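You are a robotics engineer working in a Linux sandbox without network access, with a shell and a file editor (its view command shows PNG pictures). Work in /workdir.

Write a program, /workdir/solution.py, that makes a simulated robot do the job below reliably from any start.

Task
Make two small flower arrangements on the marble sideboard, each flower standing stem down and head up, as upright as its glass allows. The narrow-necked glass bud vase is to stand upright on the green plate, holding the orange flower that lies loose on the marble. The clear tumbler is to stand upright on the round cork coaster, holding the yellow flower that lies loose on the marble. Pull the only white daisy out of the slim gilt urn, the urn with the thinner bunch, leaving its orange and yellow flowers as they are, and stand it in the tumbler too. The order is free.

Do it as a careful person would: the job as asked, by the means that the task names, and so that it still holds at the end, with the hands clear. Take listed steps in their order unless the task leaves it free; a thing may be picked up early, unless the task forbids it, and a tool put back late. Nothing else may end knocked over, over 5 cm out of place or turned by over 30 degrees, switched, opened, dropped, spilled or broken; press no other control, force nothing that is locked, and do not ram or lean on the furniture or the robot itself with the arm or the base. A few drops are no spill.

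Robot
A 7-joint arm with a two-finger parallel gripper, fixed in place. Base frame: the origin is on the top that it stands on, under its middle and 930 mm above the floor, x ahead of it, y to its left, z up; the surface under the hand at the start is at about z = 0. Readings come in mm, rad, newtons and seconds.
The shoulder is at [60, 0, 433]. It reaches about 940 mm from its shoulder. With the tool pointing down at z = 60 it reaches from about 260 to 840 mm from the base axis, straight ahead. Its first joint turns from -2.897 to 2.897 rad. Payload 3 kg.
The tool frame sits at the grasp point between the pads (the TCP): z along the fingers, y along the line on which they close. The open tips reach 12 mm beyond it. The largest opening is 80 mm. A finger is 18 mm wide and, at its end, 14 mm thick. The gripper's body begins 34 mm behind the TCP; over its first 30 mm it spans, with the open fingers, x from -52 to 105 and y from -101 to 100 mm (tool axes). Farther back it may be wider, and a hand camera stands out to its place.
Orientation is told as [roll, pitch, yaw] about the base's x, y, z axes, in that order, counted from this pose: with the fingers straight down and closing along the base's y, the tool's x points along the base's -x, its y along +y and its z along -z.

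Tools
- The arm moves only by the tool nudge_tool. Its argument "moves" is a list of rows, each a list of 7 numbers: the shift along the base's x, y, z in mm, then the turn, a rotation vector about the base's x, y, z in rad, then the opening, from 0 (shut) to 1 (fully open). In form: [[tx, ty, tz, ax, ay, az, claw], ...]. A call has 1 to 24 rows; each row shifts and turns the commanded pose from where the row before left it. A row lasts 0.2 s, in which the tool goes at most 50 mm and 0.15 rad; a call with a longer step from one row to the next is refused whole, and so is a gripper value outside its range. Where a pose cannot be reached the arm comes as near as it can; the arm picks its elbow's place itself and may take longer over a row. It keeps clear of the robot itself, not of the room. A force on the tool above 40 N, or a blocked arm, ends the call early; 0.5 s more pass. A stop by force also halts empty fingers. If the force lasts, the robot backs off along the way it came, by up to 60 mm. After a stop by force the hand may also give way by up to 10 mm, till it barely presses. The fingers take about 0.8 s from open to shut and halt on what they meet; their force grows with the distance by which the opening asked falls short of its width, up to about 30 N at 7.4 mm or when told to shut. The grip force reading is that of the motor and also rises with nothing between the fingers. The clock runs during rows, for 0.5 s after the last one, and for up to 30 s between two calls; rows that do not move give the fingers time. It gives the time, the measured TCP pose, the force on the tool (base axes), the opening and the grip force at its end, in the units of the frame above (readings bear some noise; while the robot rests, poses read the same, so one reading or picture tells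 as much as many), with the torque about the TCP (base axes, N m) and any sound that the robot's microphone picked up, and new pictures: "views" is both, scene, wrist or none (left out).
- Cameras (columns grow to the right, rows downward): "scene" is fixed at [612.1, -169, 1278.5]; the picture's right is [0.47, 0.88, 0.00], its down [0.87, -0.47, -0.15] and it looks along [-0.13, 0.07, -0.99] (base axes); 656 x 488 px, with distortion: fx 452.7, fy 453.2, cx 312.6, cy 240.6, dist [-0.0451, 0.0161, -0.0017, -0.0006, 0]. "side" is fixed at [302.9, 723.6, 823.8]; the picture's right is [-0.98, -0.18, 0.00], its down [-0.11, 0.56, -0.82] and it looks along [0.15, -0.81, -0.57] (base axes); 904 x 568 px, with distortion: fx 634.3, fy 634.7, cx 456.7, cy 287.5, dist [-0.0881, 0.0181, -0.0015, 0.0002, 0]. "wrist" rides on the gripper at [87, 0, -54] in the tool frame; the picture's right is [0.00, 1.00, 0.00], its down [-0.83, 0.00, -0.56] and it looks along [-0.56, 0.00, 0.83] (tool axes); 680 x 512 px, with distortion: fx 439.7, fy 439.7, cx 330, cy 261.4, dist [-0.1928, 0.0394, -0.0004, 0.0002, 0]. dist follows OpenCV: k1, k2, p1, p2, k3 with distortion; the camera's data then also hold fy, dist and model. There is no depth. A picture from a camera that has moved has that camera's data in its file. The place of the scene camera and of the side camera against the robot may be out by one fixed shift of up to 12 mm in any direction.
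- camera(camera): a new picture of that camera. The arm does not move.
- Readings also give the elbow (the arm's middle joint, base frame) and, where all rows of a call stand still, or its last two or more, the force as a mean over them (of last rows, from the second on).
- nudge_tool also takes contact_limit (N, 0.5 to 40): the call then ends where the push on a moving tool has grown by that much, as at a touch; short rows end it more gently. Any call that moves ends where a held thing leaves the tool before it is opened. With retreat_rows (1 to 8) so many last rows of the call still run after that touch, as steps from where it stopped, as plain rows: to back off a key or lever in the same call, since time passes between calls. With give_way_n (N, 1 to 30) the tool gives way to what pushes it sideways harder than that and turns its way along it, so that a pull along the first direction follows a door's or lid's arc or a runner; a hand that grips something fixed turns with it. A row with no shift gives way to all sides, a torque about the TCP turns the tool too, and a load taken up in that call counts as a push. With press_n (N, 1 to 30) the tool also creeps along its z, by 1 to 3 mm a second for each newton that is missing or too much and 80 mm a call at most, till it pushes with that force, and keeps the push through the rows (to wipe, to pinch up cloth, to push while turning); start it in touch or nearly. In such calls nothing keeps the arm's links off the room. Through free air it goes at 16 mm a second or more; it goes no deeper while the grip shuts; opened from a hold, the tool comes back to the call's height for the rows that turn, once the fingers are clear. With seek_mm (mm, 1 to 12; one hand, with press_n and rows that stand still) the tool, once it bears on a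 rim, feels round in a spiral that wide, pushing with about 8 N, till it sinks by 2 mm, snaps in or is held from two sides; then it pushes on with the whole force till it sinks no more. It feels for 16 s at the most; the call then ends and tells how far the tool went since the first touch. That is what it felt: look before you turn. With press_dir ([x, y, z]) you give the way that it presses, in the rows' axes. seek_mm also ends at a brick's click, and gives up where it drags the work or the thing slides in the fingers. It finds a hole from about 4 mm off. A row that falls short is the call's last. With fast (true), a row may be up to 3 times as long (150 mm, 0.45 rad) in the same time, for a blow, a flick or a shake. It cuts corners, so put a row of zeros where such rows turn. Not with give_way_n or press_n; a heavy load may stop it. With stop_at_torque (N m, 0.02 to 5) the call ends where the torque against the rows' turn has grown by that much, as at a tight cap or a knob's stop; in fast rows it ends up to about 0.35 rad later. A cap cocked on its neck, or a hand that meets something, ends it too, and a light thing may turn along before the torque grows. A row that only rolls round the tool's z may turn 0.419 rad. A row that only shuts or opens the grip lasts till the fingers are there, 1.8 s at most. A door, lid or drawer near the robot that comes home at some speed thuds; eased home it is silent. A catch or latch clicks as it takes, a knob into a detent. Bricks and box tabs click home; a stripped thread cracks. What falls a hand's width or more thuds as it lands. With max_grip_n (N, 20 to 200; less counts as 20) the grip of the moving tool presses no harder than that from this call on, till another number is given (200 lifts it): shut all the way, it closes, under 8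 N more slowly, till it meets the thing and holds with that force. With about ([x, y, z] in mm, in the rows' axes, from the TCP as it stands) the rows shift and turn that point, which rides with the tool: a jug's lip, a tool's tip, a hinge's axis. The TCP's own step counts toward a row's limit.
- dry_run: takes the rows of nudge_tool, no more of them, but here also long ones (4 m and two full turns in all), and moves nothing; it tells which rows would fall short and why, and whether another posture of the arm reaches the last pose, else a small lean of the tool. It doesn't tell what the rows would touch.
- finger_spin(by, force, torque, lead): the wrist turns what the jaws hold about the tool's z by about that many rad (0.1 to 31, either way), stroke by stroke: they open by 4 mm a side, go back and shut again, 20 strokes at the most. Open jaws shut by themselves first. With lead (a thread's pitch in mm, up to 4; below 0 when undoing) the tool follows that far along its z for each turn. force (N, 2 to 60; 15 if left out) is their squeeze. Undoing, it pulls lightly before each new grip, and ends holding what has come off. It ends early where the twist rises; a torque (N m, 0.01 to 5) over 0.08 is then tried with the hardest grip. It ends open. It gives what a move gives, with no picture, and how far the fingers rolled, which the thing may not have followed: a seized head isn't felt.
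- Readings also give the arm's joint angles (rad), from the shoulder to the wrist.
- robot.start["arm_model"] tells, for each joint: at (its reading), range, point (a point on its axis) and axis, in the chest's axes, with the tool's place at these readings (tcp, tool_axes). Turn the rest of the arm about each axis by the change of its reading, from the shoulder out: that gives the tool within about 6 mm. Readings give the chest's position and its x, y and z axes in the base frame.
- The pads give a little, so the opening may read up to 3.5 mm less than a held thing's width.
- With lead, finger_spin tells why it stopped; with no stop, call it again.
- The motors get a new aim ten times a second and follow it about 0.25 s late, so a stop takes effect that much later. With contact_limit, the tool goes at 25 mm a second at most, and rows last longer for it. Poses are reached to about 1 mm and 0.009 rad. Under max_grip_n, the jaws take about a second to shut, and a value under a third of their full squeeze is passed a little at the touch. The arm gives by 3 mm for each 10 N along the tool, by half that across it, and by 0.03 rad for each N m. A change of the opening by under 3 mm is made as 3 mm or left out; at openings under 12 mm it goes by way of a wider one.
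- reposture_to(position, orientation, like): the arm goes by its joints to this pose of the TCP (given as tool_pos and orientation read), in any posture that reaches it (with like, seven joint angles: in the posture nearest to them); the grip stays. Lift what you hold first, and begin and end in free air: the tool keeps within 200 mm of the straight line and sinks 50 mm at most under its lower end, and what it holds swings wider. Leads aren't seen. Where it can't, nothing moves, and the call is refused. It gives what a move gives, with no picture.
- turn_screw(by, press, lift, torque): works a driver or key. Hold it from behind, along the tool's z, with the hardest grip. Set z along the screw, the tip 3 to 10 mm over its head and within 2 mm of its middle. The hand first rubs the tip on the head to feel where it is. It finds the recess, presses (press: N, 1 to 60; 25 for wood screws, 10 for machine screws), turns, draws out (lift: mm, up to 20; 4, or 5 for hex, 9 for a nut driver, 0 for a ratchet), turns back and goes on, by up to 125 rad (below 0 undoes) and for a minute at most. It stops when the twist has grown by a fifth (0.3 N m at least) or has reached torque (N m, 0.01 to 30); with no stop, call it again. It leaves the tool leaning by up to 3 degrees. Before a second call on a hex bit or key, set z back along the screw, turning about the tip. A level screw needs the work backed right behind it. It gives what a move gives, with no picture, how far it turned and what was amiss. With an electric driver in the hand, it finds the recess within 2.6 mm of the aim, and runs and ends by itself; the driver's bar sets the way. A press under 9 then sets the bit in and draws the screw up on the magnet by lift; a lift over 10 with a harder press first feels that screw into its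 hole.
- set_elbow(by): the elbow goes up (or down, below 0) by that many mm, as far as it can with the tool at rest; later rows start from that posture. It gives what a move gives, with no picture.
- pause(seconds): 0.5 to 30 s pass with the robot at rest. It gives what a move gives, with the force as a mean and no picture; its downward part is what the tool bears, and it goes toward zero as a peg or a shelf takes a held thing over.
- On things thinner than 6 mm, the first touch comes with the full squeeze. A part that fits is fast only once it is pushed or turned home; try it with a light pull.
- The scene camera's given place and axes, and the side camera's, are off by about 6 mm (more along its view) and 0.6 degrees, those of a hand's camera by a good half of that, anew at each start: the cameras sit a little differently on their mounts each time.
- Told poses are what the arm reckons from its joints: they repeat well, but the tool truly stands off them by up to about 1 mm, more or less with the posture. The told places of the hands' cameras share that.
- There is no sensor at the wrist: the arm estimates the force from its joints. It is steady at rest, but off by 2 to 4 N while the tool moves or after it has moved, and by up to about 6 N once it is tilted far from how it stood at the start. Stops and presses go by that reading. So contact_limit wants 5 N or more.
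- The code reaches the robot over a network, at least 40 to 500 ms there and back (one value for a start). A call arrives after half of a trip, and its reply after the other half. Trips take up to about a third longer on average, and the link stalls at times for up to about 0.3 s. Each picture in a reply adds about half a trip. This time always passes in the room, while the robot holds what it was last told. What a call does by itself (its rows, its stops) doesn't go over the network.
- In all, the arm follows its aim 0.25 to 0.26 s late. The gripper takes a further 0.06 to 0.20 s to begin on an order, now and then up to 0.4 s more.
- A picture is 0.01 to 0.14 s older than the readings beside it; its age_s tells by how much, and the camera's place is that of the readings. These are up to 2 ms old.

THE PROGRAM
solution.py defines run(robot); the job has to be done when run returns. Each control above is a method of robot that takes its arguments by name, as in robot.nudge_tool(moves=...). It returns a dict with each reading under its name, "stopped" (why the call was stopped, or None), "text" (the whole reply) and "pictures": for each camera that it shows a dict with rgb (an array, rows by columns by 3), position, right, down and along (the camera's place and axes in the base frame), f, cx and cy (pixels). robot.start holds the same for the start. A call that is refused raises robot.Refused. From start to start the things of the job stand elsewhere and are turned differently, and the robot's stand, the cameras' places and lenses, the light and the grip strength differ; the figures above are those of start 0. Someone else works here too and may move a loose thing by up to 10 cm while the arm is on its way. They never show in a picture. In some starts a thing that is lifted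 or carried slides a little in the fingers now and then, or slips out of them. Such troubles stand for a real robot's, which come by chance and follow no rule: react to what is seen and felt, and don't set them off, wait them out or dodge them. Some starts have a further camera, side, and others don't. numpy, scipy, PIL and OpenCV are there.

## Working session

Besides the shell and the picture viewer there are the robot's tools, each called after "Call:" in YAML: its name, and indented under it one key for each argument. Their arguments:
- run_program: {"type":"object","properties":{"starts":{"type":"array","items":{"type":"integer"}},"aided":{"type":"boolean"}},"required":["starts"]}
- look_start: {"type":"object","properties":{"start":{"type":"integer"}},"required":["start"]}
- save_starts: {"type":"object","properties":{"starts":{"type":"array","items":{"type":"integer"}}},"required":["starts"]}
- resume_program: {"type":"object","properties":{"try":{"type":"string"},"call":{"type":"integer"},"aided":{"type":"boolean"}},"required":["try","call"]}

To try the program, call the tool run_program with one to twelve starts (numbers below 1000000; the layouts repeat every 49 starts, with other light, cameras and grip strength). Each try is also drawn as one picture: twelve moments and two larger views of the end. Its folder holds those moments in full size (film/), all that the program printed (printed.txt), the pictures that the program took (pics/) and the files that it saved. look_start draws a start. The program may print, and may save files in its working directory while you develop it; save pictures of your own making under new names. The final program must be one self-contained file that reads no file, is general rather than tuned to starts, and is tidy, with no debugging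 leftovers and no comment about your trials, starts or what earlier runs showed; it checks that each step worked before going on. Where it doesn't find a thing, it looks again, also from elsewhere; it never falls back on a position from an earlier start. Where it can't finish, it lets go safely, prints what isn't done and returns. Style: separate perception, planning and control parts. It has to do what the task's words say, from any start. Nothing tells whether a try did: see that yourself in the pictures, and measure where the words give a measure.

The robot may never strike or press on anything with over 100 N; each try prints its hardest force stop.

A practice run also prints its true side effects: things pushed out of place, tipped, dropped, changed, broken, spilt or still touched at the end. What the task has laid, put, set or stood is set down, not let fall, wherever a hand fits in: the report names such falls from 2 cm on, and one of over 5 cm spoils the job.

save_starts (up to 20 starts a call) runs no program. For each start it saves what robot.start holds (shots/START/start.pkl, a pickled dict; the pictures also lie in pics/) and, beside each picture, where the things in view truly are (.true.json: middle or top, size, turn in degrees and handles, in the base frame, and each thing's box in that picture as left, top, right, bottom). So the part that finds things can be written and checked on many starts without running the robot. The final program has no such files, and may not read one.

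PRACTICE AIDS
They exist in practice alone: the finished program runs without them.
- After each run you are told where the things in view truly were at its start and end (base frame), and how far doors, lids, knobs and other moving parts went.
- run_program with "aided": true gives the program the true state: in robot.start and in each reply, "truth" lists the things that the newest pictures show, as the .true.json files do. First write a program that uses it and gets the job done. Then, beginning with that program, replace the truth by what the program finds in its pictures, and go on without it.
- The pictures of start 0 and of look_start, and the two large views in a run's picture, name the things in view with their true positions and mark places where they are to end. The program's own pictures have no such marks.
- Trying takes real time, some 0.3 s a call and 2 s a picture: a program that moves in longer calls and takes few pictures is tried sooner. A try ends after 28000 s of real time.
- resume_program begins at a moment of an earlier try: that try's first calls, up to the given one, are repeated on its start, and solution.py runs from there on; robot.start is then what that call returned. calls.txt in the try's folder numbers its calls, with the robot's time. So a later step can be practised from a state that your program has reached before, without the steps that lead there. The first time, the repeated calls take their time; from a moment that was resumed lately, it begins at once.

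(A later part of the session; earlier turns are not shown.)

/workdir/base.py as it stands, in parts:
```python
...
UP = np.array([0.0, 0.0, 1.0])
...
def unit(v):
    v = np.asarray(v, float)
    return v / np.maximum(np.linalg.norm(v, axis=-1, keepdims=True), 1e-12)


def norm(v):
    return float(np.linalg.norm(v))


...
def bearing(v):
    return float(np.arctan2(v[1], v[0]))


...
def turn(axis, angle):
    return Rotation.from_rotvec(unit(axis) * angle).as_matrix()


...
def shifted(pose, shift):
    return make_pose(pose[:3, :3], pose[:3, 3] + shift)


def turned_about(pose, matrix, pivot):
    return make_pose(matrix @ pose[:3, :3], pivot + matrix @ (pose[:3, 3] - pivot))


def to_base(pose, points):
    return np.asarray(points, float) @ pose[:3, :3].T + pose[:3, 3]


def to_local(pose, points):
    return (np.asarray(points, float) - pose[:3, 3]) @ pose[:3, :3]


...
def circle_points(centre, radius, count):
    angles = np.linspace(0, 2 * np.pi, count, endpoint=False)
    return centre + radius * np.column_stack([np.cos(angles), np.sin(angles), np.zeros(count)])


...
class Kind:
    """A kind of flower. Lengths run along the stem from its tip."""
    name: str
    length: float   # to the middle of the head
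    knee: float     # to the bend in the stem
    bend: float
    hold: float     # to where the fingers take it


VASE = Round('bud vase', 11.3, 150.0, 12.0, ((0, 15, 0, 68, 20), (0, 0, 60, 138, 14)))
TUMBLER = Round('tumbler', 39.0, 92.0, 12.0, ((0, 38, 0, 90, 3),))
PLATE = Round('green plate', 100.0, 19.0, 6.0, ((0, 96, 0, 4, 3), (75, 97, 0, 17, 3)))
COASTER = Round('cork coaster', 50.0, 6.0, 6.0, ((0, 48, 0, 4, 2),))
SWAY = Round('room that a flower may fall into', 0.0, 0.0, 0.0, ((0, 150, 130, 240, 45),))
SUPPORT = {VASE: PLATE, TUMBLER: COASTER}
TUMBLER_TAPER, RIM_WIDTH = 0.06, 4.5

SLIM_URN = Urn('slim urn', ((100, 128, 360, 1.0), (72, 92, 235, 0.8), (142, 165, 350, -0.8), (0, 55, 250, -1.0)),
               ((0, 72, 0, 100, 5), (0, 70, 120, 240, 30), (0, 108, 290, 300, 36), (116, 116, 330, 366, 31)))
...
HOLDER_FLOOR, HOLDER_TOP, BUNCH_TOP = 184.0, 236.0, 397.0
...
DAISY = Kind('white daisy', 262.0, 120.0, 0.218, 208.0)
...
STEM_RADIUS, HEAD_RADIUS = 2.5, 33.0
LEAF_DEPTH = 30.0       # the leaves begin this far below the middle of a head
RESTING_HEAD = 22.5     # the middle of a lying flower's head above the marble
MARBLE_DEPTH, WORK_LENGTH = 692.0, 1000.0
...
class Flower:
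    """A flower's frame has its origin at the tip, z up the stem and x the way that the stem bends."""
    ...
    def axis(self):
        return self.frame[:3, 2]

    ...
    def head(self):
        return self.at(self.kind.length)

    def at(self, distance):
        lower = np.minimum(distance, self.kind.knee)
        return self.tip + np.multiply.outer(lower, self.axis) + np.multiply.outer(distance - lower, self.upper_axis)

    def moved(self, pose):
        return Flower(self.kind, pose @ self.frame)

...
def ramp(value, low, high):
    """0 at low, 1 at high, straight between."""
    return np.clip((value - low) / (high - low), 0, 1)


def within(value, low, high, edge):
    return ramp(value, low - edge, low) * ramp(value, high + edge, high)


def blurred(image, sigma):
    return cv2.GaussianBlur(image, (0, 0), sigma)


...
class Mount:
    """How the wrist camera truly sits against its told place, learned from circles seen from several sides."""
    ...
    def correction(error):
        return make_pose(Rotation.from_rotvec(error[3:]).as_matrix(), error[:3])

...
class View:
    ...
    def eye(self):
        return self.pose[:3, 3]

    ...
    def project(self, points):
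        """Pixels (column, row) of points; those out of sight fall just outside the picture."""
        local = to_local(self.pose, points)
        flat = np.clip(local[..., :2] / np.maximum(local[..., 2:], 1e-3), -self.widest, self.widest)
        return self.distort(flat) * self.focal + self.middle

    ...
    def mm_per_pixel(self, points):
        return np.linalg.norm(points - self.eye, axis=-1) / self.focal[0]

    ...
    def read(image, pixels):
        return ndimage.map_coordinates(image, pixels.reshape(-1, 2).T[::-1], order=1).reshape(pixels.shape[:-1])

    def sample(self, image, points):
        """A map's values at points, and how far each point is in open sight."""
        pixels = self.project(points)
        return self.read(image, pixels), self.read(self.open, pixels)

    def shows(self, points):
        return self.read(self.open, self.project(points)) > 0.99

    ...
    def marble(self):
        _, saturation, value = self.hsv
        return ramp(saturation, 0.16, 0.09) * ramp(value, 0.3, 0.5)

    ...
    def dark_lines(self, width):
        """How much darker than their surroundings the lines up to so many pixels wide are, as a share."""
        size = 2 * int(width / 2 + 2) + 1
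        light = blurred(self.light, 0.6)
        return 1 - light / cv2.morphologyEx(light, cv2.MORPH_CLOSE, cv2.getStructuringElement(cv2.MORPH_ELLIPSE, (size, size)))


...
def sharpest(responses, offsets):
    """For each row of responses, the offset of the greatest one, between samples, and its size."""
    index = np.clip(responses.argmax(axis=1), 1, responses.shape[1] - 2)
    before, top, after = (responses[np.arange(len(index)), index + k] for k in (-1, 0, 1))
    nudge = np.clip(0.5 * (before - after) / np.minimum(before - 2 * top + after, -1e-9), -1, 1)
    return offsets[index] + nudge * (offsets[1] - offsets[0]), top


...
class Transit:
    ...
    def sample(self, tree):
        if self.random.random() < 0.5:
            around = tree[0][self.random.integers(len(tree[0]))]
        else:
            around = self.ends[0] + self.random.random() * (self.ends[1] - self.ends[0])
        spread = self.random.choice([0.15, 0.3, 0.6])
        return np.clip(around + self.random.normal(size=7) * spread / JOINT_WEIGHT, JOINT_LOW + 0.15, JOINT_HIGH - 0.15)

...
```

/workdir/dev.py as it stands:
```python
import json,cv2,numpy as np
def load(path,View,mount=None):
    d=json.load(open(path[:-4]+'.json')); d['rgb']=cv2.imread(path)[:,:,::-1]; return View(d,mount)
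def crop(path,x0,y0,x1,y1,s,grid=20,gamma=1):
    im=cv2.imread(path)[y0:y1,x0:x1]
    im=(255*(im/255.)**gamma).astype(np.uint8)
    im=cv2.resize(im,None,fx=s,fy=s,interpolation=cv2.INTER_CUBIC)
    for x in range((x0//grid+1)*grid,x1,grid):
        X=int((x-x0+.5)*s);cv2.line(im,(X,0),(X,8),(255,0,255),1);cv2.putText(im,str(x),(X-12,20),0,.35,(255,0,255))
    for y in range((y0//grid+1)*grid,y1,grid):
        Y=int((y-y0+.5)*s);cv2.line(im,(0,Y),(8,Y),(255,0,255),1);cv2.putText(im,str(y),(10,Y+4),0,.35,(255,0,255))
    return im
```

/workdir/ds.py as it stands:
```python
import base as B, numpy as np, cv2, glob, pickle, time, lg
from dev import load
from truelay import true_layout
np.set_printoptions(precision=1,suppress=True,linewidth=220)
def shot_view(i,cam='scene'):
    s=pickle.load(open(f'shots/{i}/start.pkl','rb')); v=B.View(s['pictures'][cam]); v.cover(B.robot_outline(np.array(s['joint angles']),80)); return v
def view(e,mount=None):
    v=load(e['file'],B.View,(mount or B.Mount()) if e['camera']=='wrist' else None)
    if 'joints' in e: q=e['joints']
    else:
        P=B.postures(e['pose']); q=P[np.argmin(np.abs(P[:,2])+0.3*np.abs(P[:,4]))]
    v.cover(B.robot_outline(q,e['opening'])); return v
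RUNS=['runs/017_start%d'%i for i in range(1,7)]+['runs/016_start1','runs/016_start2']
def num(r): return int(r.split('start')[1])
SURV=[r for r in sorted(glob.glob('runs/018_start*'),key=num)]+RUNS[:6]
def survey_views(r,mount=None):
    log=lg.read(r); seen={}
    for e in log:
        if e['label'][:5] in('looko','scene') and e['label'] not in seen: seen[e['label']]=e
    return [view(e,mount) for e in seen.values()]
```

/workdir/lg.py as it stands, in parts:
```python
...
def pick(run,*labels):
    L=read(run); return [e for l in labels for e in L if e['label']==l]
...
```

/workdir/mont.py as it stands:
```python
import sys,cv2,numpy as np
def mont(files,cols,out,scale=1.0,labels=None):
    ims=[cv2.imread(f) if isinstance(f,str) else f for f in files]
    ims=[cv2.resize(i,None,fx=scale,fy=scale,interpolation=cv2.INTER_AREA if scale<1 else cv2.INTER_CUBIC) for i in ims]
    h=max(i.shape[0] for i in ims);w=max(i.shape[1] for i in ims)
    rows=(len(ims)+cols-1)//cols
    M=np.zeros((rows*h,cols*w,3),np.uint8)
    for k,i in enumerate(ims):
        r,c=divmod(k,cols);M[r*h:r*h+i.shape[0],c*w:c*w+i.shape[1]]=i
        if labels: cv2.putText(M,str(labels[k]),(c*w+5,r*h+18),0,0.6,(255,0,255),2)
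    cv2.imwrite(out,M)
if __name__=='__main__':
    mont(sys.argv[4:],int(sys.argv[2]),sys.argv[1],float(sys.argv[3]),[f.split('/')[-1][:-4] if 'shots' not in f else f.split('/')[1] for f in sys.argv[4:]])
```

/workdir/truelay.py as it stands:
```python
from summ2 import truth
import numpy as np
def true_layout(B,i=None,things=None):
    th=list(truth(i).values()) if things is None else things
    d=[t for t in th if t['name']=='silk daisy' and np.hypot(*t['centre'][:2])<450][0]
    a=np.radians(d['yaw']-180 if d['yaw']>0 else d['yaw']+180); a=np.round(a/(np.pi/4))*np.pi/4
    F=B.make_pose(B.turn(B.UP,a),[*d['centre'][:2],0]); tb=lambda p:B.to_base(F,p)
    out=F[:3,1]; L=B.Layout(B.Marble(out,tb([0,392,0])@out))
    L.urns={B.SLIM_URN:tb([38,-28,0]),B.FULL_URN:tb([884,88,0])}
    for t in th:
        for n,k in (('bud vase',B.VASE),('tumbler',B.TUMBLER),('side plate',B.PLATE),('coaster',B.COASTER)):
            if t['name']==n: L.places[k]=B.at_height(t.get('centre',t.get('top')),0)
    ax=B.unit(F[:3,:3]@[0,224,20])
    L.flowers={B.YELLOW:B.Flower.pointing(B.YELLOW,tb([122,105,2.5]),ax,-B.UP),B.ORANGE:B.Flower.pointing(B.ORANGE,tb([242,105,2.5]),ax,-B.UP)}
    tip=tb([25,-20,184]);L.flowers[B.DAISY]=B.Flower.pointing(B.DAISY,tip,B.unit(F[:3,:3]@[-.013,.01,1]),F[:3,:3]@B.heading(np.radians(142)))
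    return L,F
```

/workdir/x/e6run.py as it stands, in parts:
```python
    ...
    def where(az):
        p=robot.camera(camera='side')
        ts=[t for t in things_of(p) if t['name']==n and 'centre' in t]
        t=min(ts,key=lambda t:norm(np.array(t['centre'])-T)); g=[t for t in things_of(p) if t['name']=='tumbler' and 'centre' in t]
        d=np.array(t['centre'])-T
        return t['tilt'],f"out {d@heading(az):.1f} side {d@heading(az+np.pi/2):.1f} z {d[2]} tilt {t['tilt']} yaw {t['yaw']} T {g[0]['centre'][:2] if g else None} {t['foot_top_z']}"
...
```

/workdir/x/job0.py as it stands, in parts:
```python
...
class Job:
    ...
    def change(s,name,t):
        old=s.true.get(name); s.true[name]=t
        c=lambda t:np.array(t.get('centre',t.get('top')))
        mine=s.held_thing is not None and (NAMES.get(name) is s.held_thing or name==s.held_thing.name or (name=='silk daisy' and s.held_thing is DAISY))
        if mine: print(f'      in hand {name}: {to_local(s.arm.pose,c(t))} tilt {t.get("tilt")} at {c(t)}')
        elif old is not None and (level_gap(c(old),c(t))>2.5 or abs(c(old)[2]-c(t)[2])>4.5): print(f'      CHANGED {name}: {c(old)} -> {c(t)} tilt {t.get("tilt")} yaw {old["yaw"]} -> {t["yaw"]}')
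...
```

```bash
cd /workdir && cat >> ds.py <<'E'
def true_mount(r):
    m=B.Mount(); m.error=pickle.load(open('mounts.pkl','rb'))[r]; m.pose=m.correction(m.error); return m
def show(v,gain=170,gamma=1.0):
    return (255*np.clip(v.rgb*gain/255,0,1)**gamma).astype(np.uint8)[:,:,::-1].copy()
def dots(im,v,pts,col=(255,0,255),s=1,off=(0,0)):
    for p in v.project(np.atleast_2d(pts)): cv2.circle(im,tuple(((p-off+.5)*s).astype(int)),1,col,-1)
def zoom(v,centre,half,size=460,gamma=1.0):
    c=v.project(centre); h=int(half/v.mm_per_pixel(centre)); im=show(v,gamma=gamma); off=c.astype(int)-h
    im=cv2.copyMakeBorder(im,900,900,900,900,0)[off[1]+900:off[1]+900+2*h,off[0]+900:off[0]+900+2*h]; s=size/(2*h)
    return cv2.resize(im,(size,size),interpolation=cv2.INTER_CUBIC),dict(s=s,off=off)
E
cat > t.py <<'E'
from ds import *
from mont import mont
ims=[];labs=[]
for r in [RUNS[k] for k in (0,1,3,4)]:
    L,F=true_layout(B,num(r)); d=L.flowers[B.DAISY]; M=true_mount(r)
    for lab in ('white daisy look0','white daisy look1','white daisy approach'):
        e=lg.pick(r,lab)[0]; v=view(e,M); im,z=zoom(v,d.at(190),105,gamma=0.6)
        dots(im,v,d.at(np.r_[52:240:12,270.]),**z); ims.append(im); labs.append(f'{r[-1]} {lab[12:]} {B.to_local(F,v.eye).round()}')
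mont(ims,4,'v/a.png',1,labs)
E
python3 t.py
```

```text
(no output)
```

View /workdir/v/a.png

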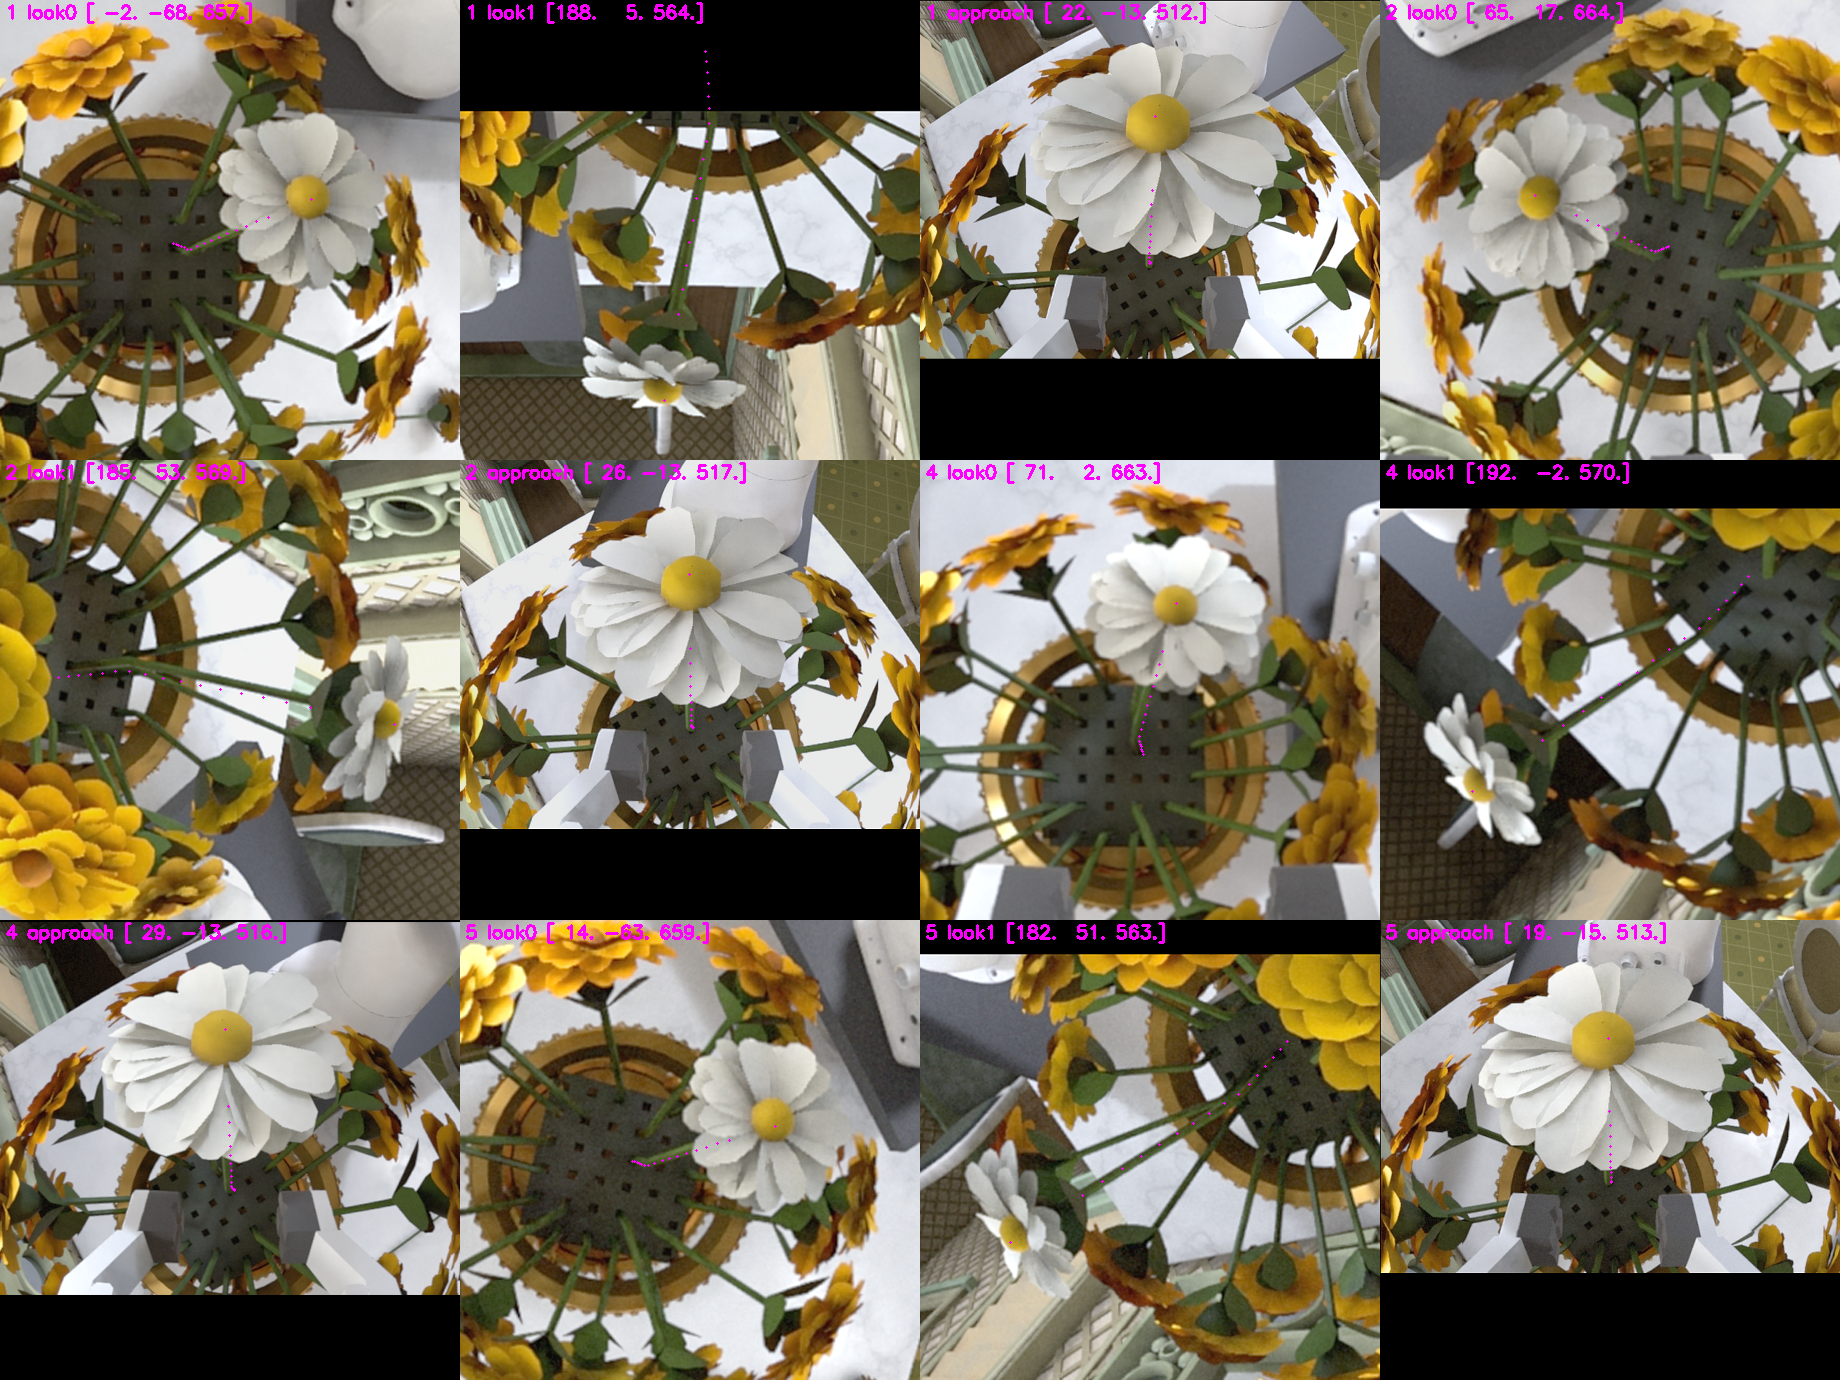

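```bash
cd /workdir && python3 - <<'E'
p='/workdir/src/15_things.py'; s=open(p).read()
s=s.replace('''    hold: float     # to where the fingers take it

''','''    hold: float     # to where the fingers take it

    def points(self, distance):
        """Points of the stem, in the flower's frame."""
        upper = np.maximum(np.asarray(distance, float) - self.knee, 0)
        return np.stack([upper * np.sin(self.bend), 0 * upper, distance - upper * (1 - np.cos(self.bend))], axis=-1)

    def ring(self, distance, radius, count):
        """Points round the upper stem, in the flower's frame."""
        return self.points(distance) + circle_points(np.zeros(3), radius, count) @ turn([0, 1, 0], self.bend).T

''')
a=s.index('    def at(self, distance):'); b=s.index('    def moved(self')
s=s[:a]+'''    def at(self, distance):
        return to_base(self.frame, self.kind.points(distance))

'''+s[b:]
s=s.replace("RESTING_HEAD = 22.5 ","DISC_RISE, DISC_RADIUS = 5.0, 8.5       # the daisy's yellow disc, above the middle of its head\nRESTING_HEAD = 22.5 ")
s=s.replace("SUPPORT = {VASE","FLOOR_RADIUS = {VASE: 22.0, TUMBLER: 31.0}      # within which a stem's tip can stand\nSUPPORT = {VASE")
open(p,'w').write(s)
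p='/workdir/src/20_camera.py'; s=open(p).read()
s=s.rstrip()+'''

    def stems(self, scale):
        """Stems seen at so many mm per pixel: from near they are green, from afar just thin and dark."""
        hue, saturation, value = self.hsv
        green = within(hue, 62, 104, 8) * ramp(saturation, 0.2, 0.35) * ramp(value, 0.6, 0.42)
        warm = ramp(hue, 58, 48) * ramp(saturation, 0.25, 0.4)
        thin = ramp(self.dark_lines(3 * STEM_RADIUS / scale), 0.15, 0.6) * (1 - warm)
        return np.maximum(green, thin).astype(np.float32)


'''
open(p,'w').write(s)
E
cat > src/24_flowers.py <<'E'
# =============================================================================
# Perception: flowers
# =============================================================================

@dataclass
class Seat:
    """Where a flower's tip rests: on the floor of a glass or of the urn's holder, or else on the marble."""
    holder: object = None
    floor: np.ndarray = None

    @classmethod
    def of(cls, layout, holder):
        if holder is None:
            return cls()
        if holder is SLIM_URN:
            return cls(holder, layout.urns[holder] + UP * HOLDER_FLOOR)
        return cls(holder, layout.places[holder] + UP * holder.floor)

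    def settle(self, kind, tips, axes, bends):
        """Frames (n, 4, 4) as near to the given tips, stems and bends as a flower can rest here."""
        bends = unit(bends - axes * (axes * bends).sum(axis=1, keepdims=True))
        if self.holder is None:
            bow, _, span = kind.points(kind.length)
            rise = np.maximum(RESTING_HEAD - STEM_RADIUS - bow * bends[:, 2:], 0) / span
            tips, axes = tips * [1, 1, 0] + UP * STEM_RADIUS, unit(unit(axes * [1, 1, 0]) + UP * rise)
        else:
            out = (tips - self.floor) * [1, 1, 0]
            limit = FLOOR_RADIUS.get(self.holder, 50.0)
            tips = self.floor + unit(out) * np.minimum(np.linalg.norm(out, axis=1, keepdims=True), limit)
            axes = axes * 0 + UP if self.holder is SLIM_URN else axes
        frames = np.tile(np.eye(4), (len(tips), 1, 1))
        across = unit(np.cross(axes, bends))
        frames[:, :3] = np.stack([np.cross(across, axes), across, axes, tips], axis=-1)
        return frames

    def misfit(self, flower):
        """By how many times its usual play a flower fails to rest here."""
        if self.holder is None:
            return [(flower.tip[2] - STEM_RADIUS) / 0.3, (flower.head[2] - RESTING_HEAD) / 0.5]
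        if self.holder is SLIM_URN:
            return [(flower.tip[2] - self.floor[2]) / 2, *(flower.axis[:2] / 0.012)]
        return [(flower.tip[2] - self.floor[2]) / 0.3]


class FlowerSearch:
    """Finds a flower in some pictures by shaking many guesses and keeping those that match best."""

    def __init__(self, views, kind, seat, about, known=()):
        self.views, self.kind, self.seat = views, kind, seat
        self.random = np.random.default_rng(2)
        self.scales = [float(view.mm_per_pixel(about)) for view in views]
        self.stems = [view.stems(scale) for view, scale in zip(views, self.scales)]
        for view, scale, stems in zip(views, self.scales, self.stems):
            for other in known:
                line = view.project(other.at(np.linspace(0, other.kind.length, 20))).astype(np.int32)
                cv2.polylines(stems, [line], False, 0.0, int(3 * STEM_RADIUS / scale) + 2)

    def guesses(self, count):
        """Random frames in a holder, or along lines through pairs of stem pixels on the marble."""
        random, seat = self.random, self.seat
        bends = random.normal(size=(count, 3))
        if seat.holder is not None:
            tips = seat.floor + random.normal(size=(count, 3)) * [25, 25, 0]
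            tips = seat.settle(self.kind, tips, tips * 0 + UP, bends)[:, :3, 3]
            if seat.holder is SLIM_URN:
                return seat.settle(self.kind, tips, tips, bends)
            rim = unit(random.normal(size=(count, 3)) * [1, 1, 0]) * (seat.holder.radius - 4) * random.random((count, 1)) ** 0.15
            return seat.settle(self.kind, tips, unit(seat.floor + rim + UP * (seat.holder.height - seat.holder.floor) - tips), bends)
        raise NotImplementedError

    def scores(self, frames, blur):
        """How well the stems and heads of frames match the pictures, blurred by so many mm."""
        kind, total, weight = self.kind, 0, 1e-3
        first = 70.0 if self.seat.holder is SLIM_URN else 4.0
        parts = [kind.points(np.linspace(first, kind.length - LEAF_DEPTH, 16)), kind.ring(kind.length, 23.0, 6),
                 kind.points([kind.length + DISC_RISE]), kind.ring(kind.length - 20, 7.0, 3)]
        points = np.einsum('nij,mj->nmi', frames[:, :3, :3], np.vstack(parts)) + frames[:, None, :3, 3]
        for view, scale, stems in zip(self.views, self.scales, self.stems):
            sigma = max(blur / scale, 0.8)
            pixels = view.project(points)
            seen = view.read(view.open, pixels)
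            stem, ring, disc, leaves = np.split(pixels, np.cumsum([len(part) for part in parts[:-1]]), axis=1)
            ridge = (blurred(stems, sigma) - blurred(stems, 2.5 * sigma + 3 / scale)) * max(1.5, 0.8 * blur)
            match = [np.clip(view.read(ridge, stem), -0.2, 1.0) * 0.8]
            petals = blurred(view.petal, sigma)
            if kind is DAISY:
                yellow = np.minimum(view.read(petals, disc) * max(1.0, blur / 4), 1.0)
                match += [(view.read(blurred(view.marble, sigma), ring) + 0.5) * yellow - 2 * view.read(petals, ring), yellow]
            else:
                match += [view.read(petals, ring) * 1.5, view.read(petals, disc)]
            match += [view.read(blurred(np.maximum(view.petal, ramp(view.light, 0.4, 0.2)), sigma), leaves)]
            total = total + view.trust * (np.hstack(match) * seen).mean(axis=1)
            weight = weight + view.trust * (0.3 + 0.7 * seen.mean(axis=1))
        return total / weight

    def best(self, frames):
        """The best flower that comes of some first guesses, and its score."""
        for blur in (7.0, 5.0, 3.5, 2.5, 1.8, 1.2):
            kept = frames[np.argsort(-self.scores(frames, blur))[:120]]
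            frames = np.repeat(kept, 14, axis=0)
            shake = self.random.normal(size=(4, len(frames), 3)) * blur * self.random.random((len(frames), 1))
            axes = frames[:, :3, 2]
            tips = frames[:, :3, 3] + 0.8 * shake[0] + axes * shake[3][:, :1] * 2 * (self.seat.holder is None)
            axes = unit(axes * 160 + 0.8 * (shake[1] - shake[0]))
            frames = np.concatenate([kept, self.seat.settle(self.kind, tips, axes, frames[:, :3, 0] + shake[2] / 12)])
        scores = self.scores(frames, 1.2)
        return Flower(self.kind, frames[np.argmax(scores)]), float(scores.max())


def trace_stem(view, stems, flower, distances, reach):
    """Where a stem is seen beside the given one: distances along it, pixels, and the ways across it in mm per pixel."""
    points = flower.at(distances)
    pixels, scale = view.project(points), view.mm_per_pixel(points)[:, None]
    along = view.project(flower.at(distances + 1)) - pixels
    across = unit(along[:, ::-1] * [1, -1])
    offsets = np.arange(-reach - 6, reach + 6.1, 0.25)
    probes = pixels[:, None] + (across / scale)[:, None] * offsets[:, None]
    profile = view.read(stems, probes)
    response = ndimage.gaussian_filter1d(profile, 5.0) - ndimage.gaussian_filter1d(profile, 14.0)
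    found, strength = sharpest(response[:, 24:-24], offsets[24:-24])
    good = (strength > 0.12) & (np.abs(found) < reach - 0.3) & (view.read(view.open, probes).min(axis=1) > 0.99)
    good &= np.linalg.norm(along * scale, axis=1) > 0.15
    return distances[good], (pixels + across / scale * found[:, None])[good], (across * scale)[good]


def trace_tip(view, stems, flower):
    """The pixel at which a stem ends, and the way along it in mm per pixel."""
    distances = np.arange(-30, 30, 0.5)
    values, seen = view.sample(stems, flower.at(distances))
    rise = ndimage.gaussian_filter1d(values, 3.0, order=1)
    end = np.argmin(np.cumsum(values - 0.5 * np.median(values[-20:])))
    if seen.min() < 0.99 or values[:max(end - 8, 1)].mean() > 0.15 or values[end:].mean() < 0.45 or not 12 < end < 108:
        return None
    near = slice(end - 10, end + 10)
    distance = np.average(distances[near], weights=np.maximum(rise[near], 1e-6) ** 2)
    pixel = view.project(flower.at(distance))
    along = view.project(flower.at(distance + 1)) - pixel
    return pixel, unit(along) * view.mm_per_pixel(flower.tip)


def trace_disc(view, flower):
    """The pixel at the middle of a daisy's yellow disc."""
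    centre = flower.at(flower.kind.length + DISC_RISE)
    pixel, radius = view.project(centre), DISC_RADIUS / view.mm_per_pixel(centre)
    _, _, stats, middles = cv2.connectedComponentsWithStats((view.petal > 0.5).astype(np.uint8))
    fullness = stats[:, cv2.CC_STAT_AREA] / (np.pi * radius ** 2)
    away = np.where((fullness > 0.45) & (fullness < 1.6), np.linalg.norm(middles - pixel, axis=1), np.inf)
    return middles[np.argmin(away)] if away.min() < 1.2 * radius and view.shows(centre) else None


def fit_flower(views, flower, seat):
    """A flower's pose refined by its stem, tip and disc in some pictures, and the share of its stem that was seen."""
    kind = flower.kind
    distances = np.arange(60.0 if seat.holder is SLIM_URN else 6.0, kind.length - LEAF_DEPTH - 6, 5.0)
    maps = [view.stems(float(view.mm_per_pixel(flower.at(kind.knee)))) for view in views]
    for reach in (6.0, 3.0):
        marks = []      # view, distances along the stem, pixels, ways in which they count, noise in mm
        for view, stems in zip(views, maps):
            noise = (0.3 + 0.6 * view.mm_per_pixel(flower.at(kind.knee))) / view.trust ** 2
            marks.append((view, *trace_stem(view, stems, flower, distances, reach), 2 * noise))
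            tip = trace_tip(view, stems, flower) if seat.holder is None else None
            if tip is not None:
                marks.append((view, np.zeros(1), *tip, noise))
            disc = trace_disc(view, flower) if kind is DAISY else None
            if disc is not None:
                marks.append((view, np.full(2, kind.length + DISC_RISE), disc, np.eye(2) * view.mm_per_pixel(flower.head), noise))

        def changed(change, start=flower):
            pivot = start.at(kind.knee)
            return Flower(kind, shifted(turned_about(start.frame, Rotation.from_rotvec(change[3:] / 100).as_matrix(), pivot), change[:3]))

        def misses(change):
            trial = changed(change)
            seen = [((view.project(trial.at(at)) - pixels) * ways).sum(axis=-1) / noise for view, at, pixels, ways, noise in marks]
            return np.concatenate([*seen, seat.misfit(trial), change / 25])

        result = optimize.least_squares(misses, np.zeros(6), loss='cauchy', max_nfev=40)
        flower = changed(result.x)
    traced = [len(trace_stem(view, stems, flower, distances, 2.0)[0]) for view, stems in zip(views, maps)]
    return flower, np.array(traced) / len(distances)


E
cat src/[0-4]*.py > base.py
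cat > t.py <<'E'
from ds import *
from mont import mont
ims=[];labs=[]
for r in [RUNS[k] for k in (0,1,3,4,5,6,7)]:
    L,F=true_layout(B,num(r)); d=L.flowers[B.DAISY]; M=true_mount(r); seat=B.Seat.of(L,B.SLIM_URN)
    def rep(f): return f'tip {B.to_local(F,f.tip)} disc {B.to_local(F,f.at(267.))} az {np.degrees(B.bearing(F[:3,:3].T@f.frame[:3,0])):.0f}'
    t=time.time(); vs=survey_views(r,M)[:4]; vs=[v for v in vs if v.trust==1]
    S=B.FlowerSearch(vs,B.DAISY,seat,d.head); f,sc=S.best(S.guesses(6000)); print(r,'survey',rep(f),round(sc,2),round(time.time()-t,1))
    vs=[view(lg.pick(r,lab)[0],M) for lab in ('white daisy look0','white daisy look1','white daisy approach')]
    S=B.FlowerSearch(vs[:2],B.DAISY,seat,d.head); f,sc=S.best(S.guesses(6000)); print('      search',rep(f),round(sc,2),round(time.time()-t,1))
    for n in (2,3):
        f,sh=B.fit_flower(vs[:n],f,seat); print('      fit   ',rep(f),sh,round(time.time()-t,1))
E
python3 t.py
```

```text
runs/017_start1 survey tip [ 60.3   1.8 184. ] disc [ 40.   26.2 447.5] az 130 0.28 0.5
      search tip [ 23.  -19.1 184. ] disc [ -0.3   2.5 447.5] az 137 0.71 1.0
      fit    tip [ 33.2 -21.1 183.6] disc [ -4.3   4.2 445.1] az 131 [0.4 0.6] 1.1
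      fit    tip [ 33.7 -21.  182.6] disc [ -4.5   3.8 444.1] az 130 [0.4 0.6 0.2] 1.2
runs/017_start2 survey tip [ 45.6  19.3 184. ] disc [ 73.7   4.6 447.5] az -28 0.29 0.5
      search tip [ 20.7 -22.3 184. ] disc [ -4.2  -2.5 447.5] az 142 0.72 1.0
      fit    tip [ 21.1 -21.6 184.6] disc [ -1.8  -1.6 448.3] az 139 [0.3 0.6] 1.0
      fit    tip [ 23.7 -20.3 200.6] disc [  2.2   2.9 464.1] az 133 [0.3 0.7 0.4] 1.1
runs/017_start4 survey tip [ 62.4 -64.  184. ] disc [ 58.5 -32.5 447.5] az 97 0.27 0.5
      search tip [ 15.9 -21.4 184. ] disc [ -5.8   1.8 447.5] az 133 0.76 1.0
      fit    tip [  4.9 -23.4 162.1] disc [-11.8   1.9 425.8] az 122 [0.4 1. ] 1.1
      fit    tip [  4.2 -23.6 162.4] disc [-12.    2.1 426.1] az 121 [0.6 1.  0.2] 1.1
runs/017_start5 survey tip [ 64.3  -6.4 184. ] disc [ 73.9  24.  447.5] az 73 0.24 0.4
      search tip [ 20.1 -19.4 184. ] disc [ -3.6   1.7 447.5] az 138 0.64 0.9
      fit    tip [ 18.7 -15.3 188.2] disc [ -5.9   0.4 452. ] az 146 [0.3 0.7] 1.0
      fit    tip [ 17.5 -15.7 187.9] disc [ -5.9   0.6 451.8] az 143 [0.1 0.6 0. ] 1.1
runs/017_start6 survey tip [ 67.6  12.3 184. ] disc [ 37.3  21.8 447.5] az 163 0.42 0.5
      search tip [ 19.3  14.  184. ] disc [ 42.8  35.4 447.5] az 42 0.4 1.0
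      fit    tip [ 15.   22.4 184. ] disc [ 41.4  40.4 447.5] az 35 [0. 0.] 1.1
      fit    tip [ 17.8  19.2 184. ] disc [ 41.5  40.3 447.5] az 42 [0.  0.  0.1] 1.1
runs/016_start1 survey tip [ 72.1 -16.2 184. ] disc [ 53.8   9.8 447.5] az 125 0.3 0.5
      search tip [ 23.5 -19.2 184. ] disc [ -0.2   2.1 447.5] az 138 0.72 1.1
      fit    tip [ 27.  -21.3 183. ] disc [ -0.7   3.5 445.8] az 136 [0.5 0.6] 1.1
      fit    tip [ 25.4 -21.2 183. ] disc [  0.1   3.2 446.1] az 136 [0.5 0.6 0.2] 1.2
runs/016_start2 survey tip [ 45.4  18.1 184. ] disc [ 73.8   3.9 447.5] az -27 0.3 0.5
      search tip [ 20.2 -22.4 184. ] disc [ -4.5  -2.5 447.5] az 141 0.72 1.0
      fit    tip [ 24.7 -23.  184.2] disc [ -2.2  -2.  447.4] az 142 [0.5 0.4] 1.1
      fit    tip [ 31.3 -26.9 184.8] disc [ -2.8  -0.2 446.6] az 144 [0.4 0.8 0.4] 1.2
```

```bash
cd /workdir && cat > t.py <<'E'
from ds import *
from mont import mont
ims=[];labs=[]
for r in [RUNS[k] for k in (0,3,4,5)]:
    L,F=true_layout(B,num(r)); d=L.flowers[B.DAISY]; M=true_mount(r)
    for lab in ('white daisy look0','white daisy look1'):
        e=lg.pick(r,lab)[0]; v=view(e,M); im,z=zoom(v,d.at(190),105,gamma=0.6); ims.append(im); labs.append(r[-1])
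        st=v.stems(float(v.mm_per_pixel(d.at(120))))
        v2=view(e,M); v2.rgb=np.dstack([v.petal,st,v.marble*0.6])*1.5; im,z=zoom(v2,d.at(190),105); ims.append(im); labs.append('')
mont(ims,4,'v/a.png',0.9,labs)
E
python3 t.py
```

```text
(no output)
```

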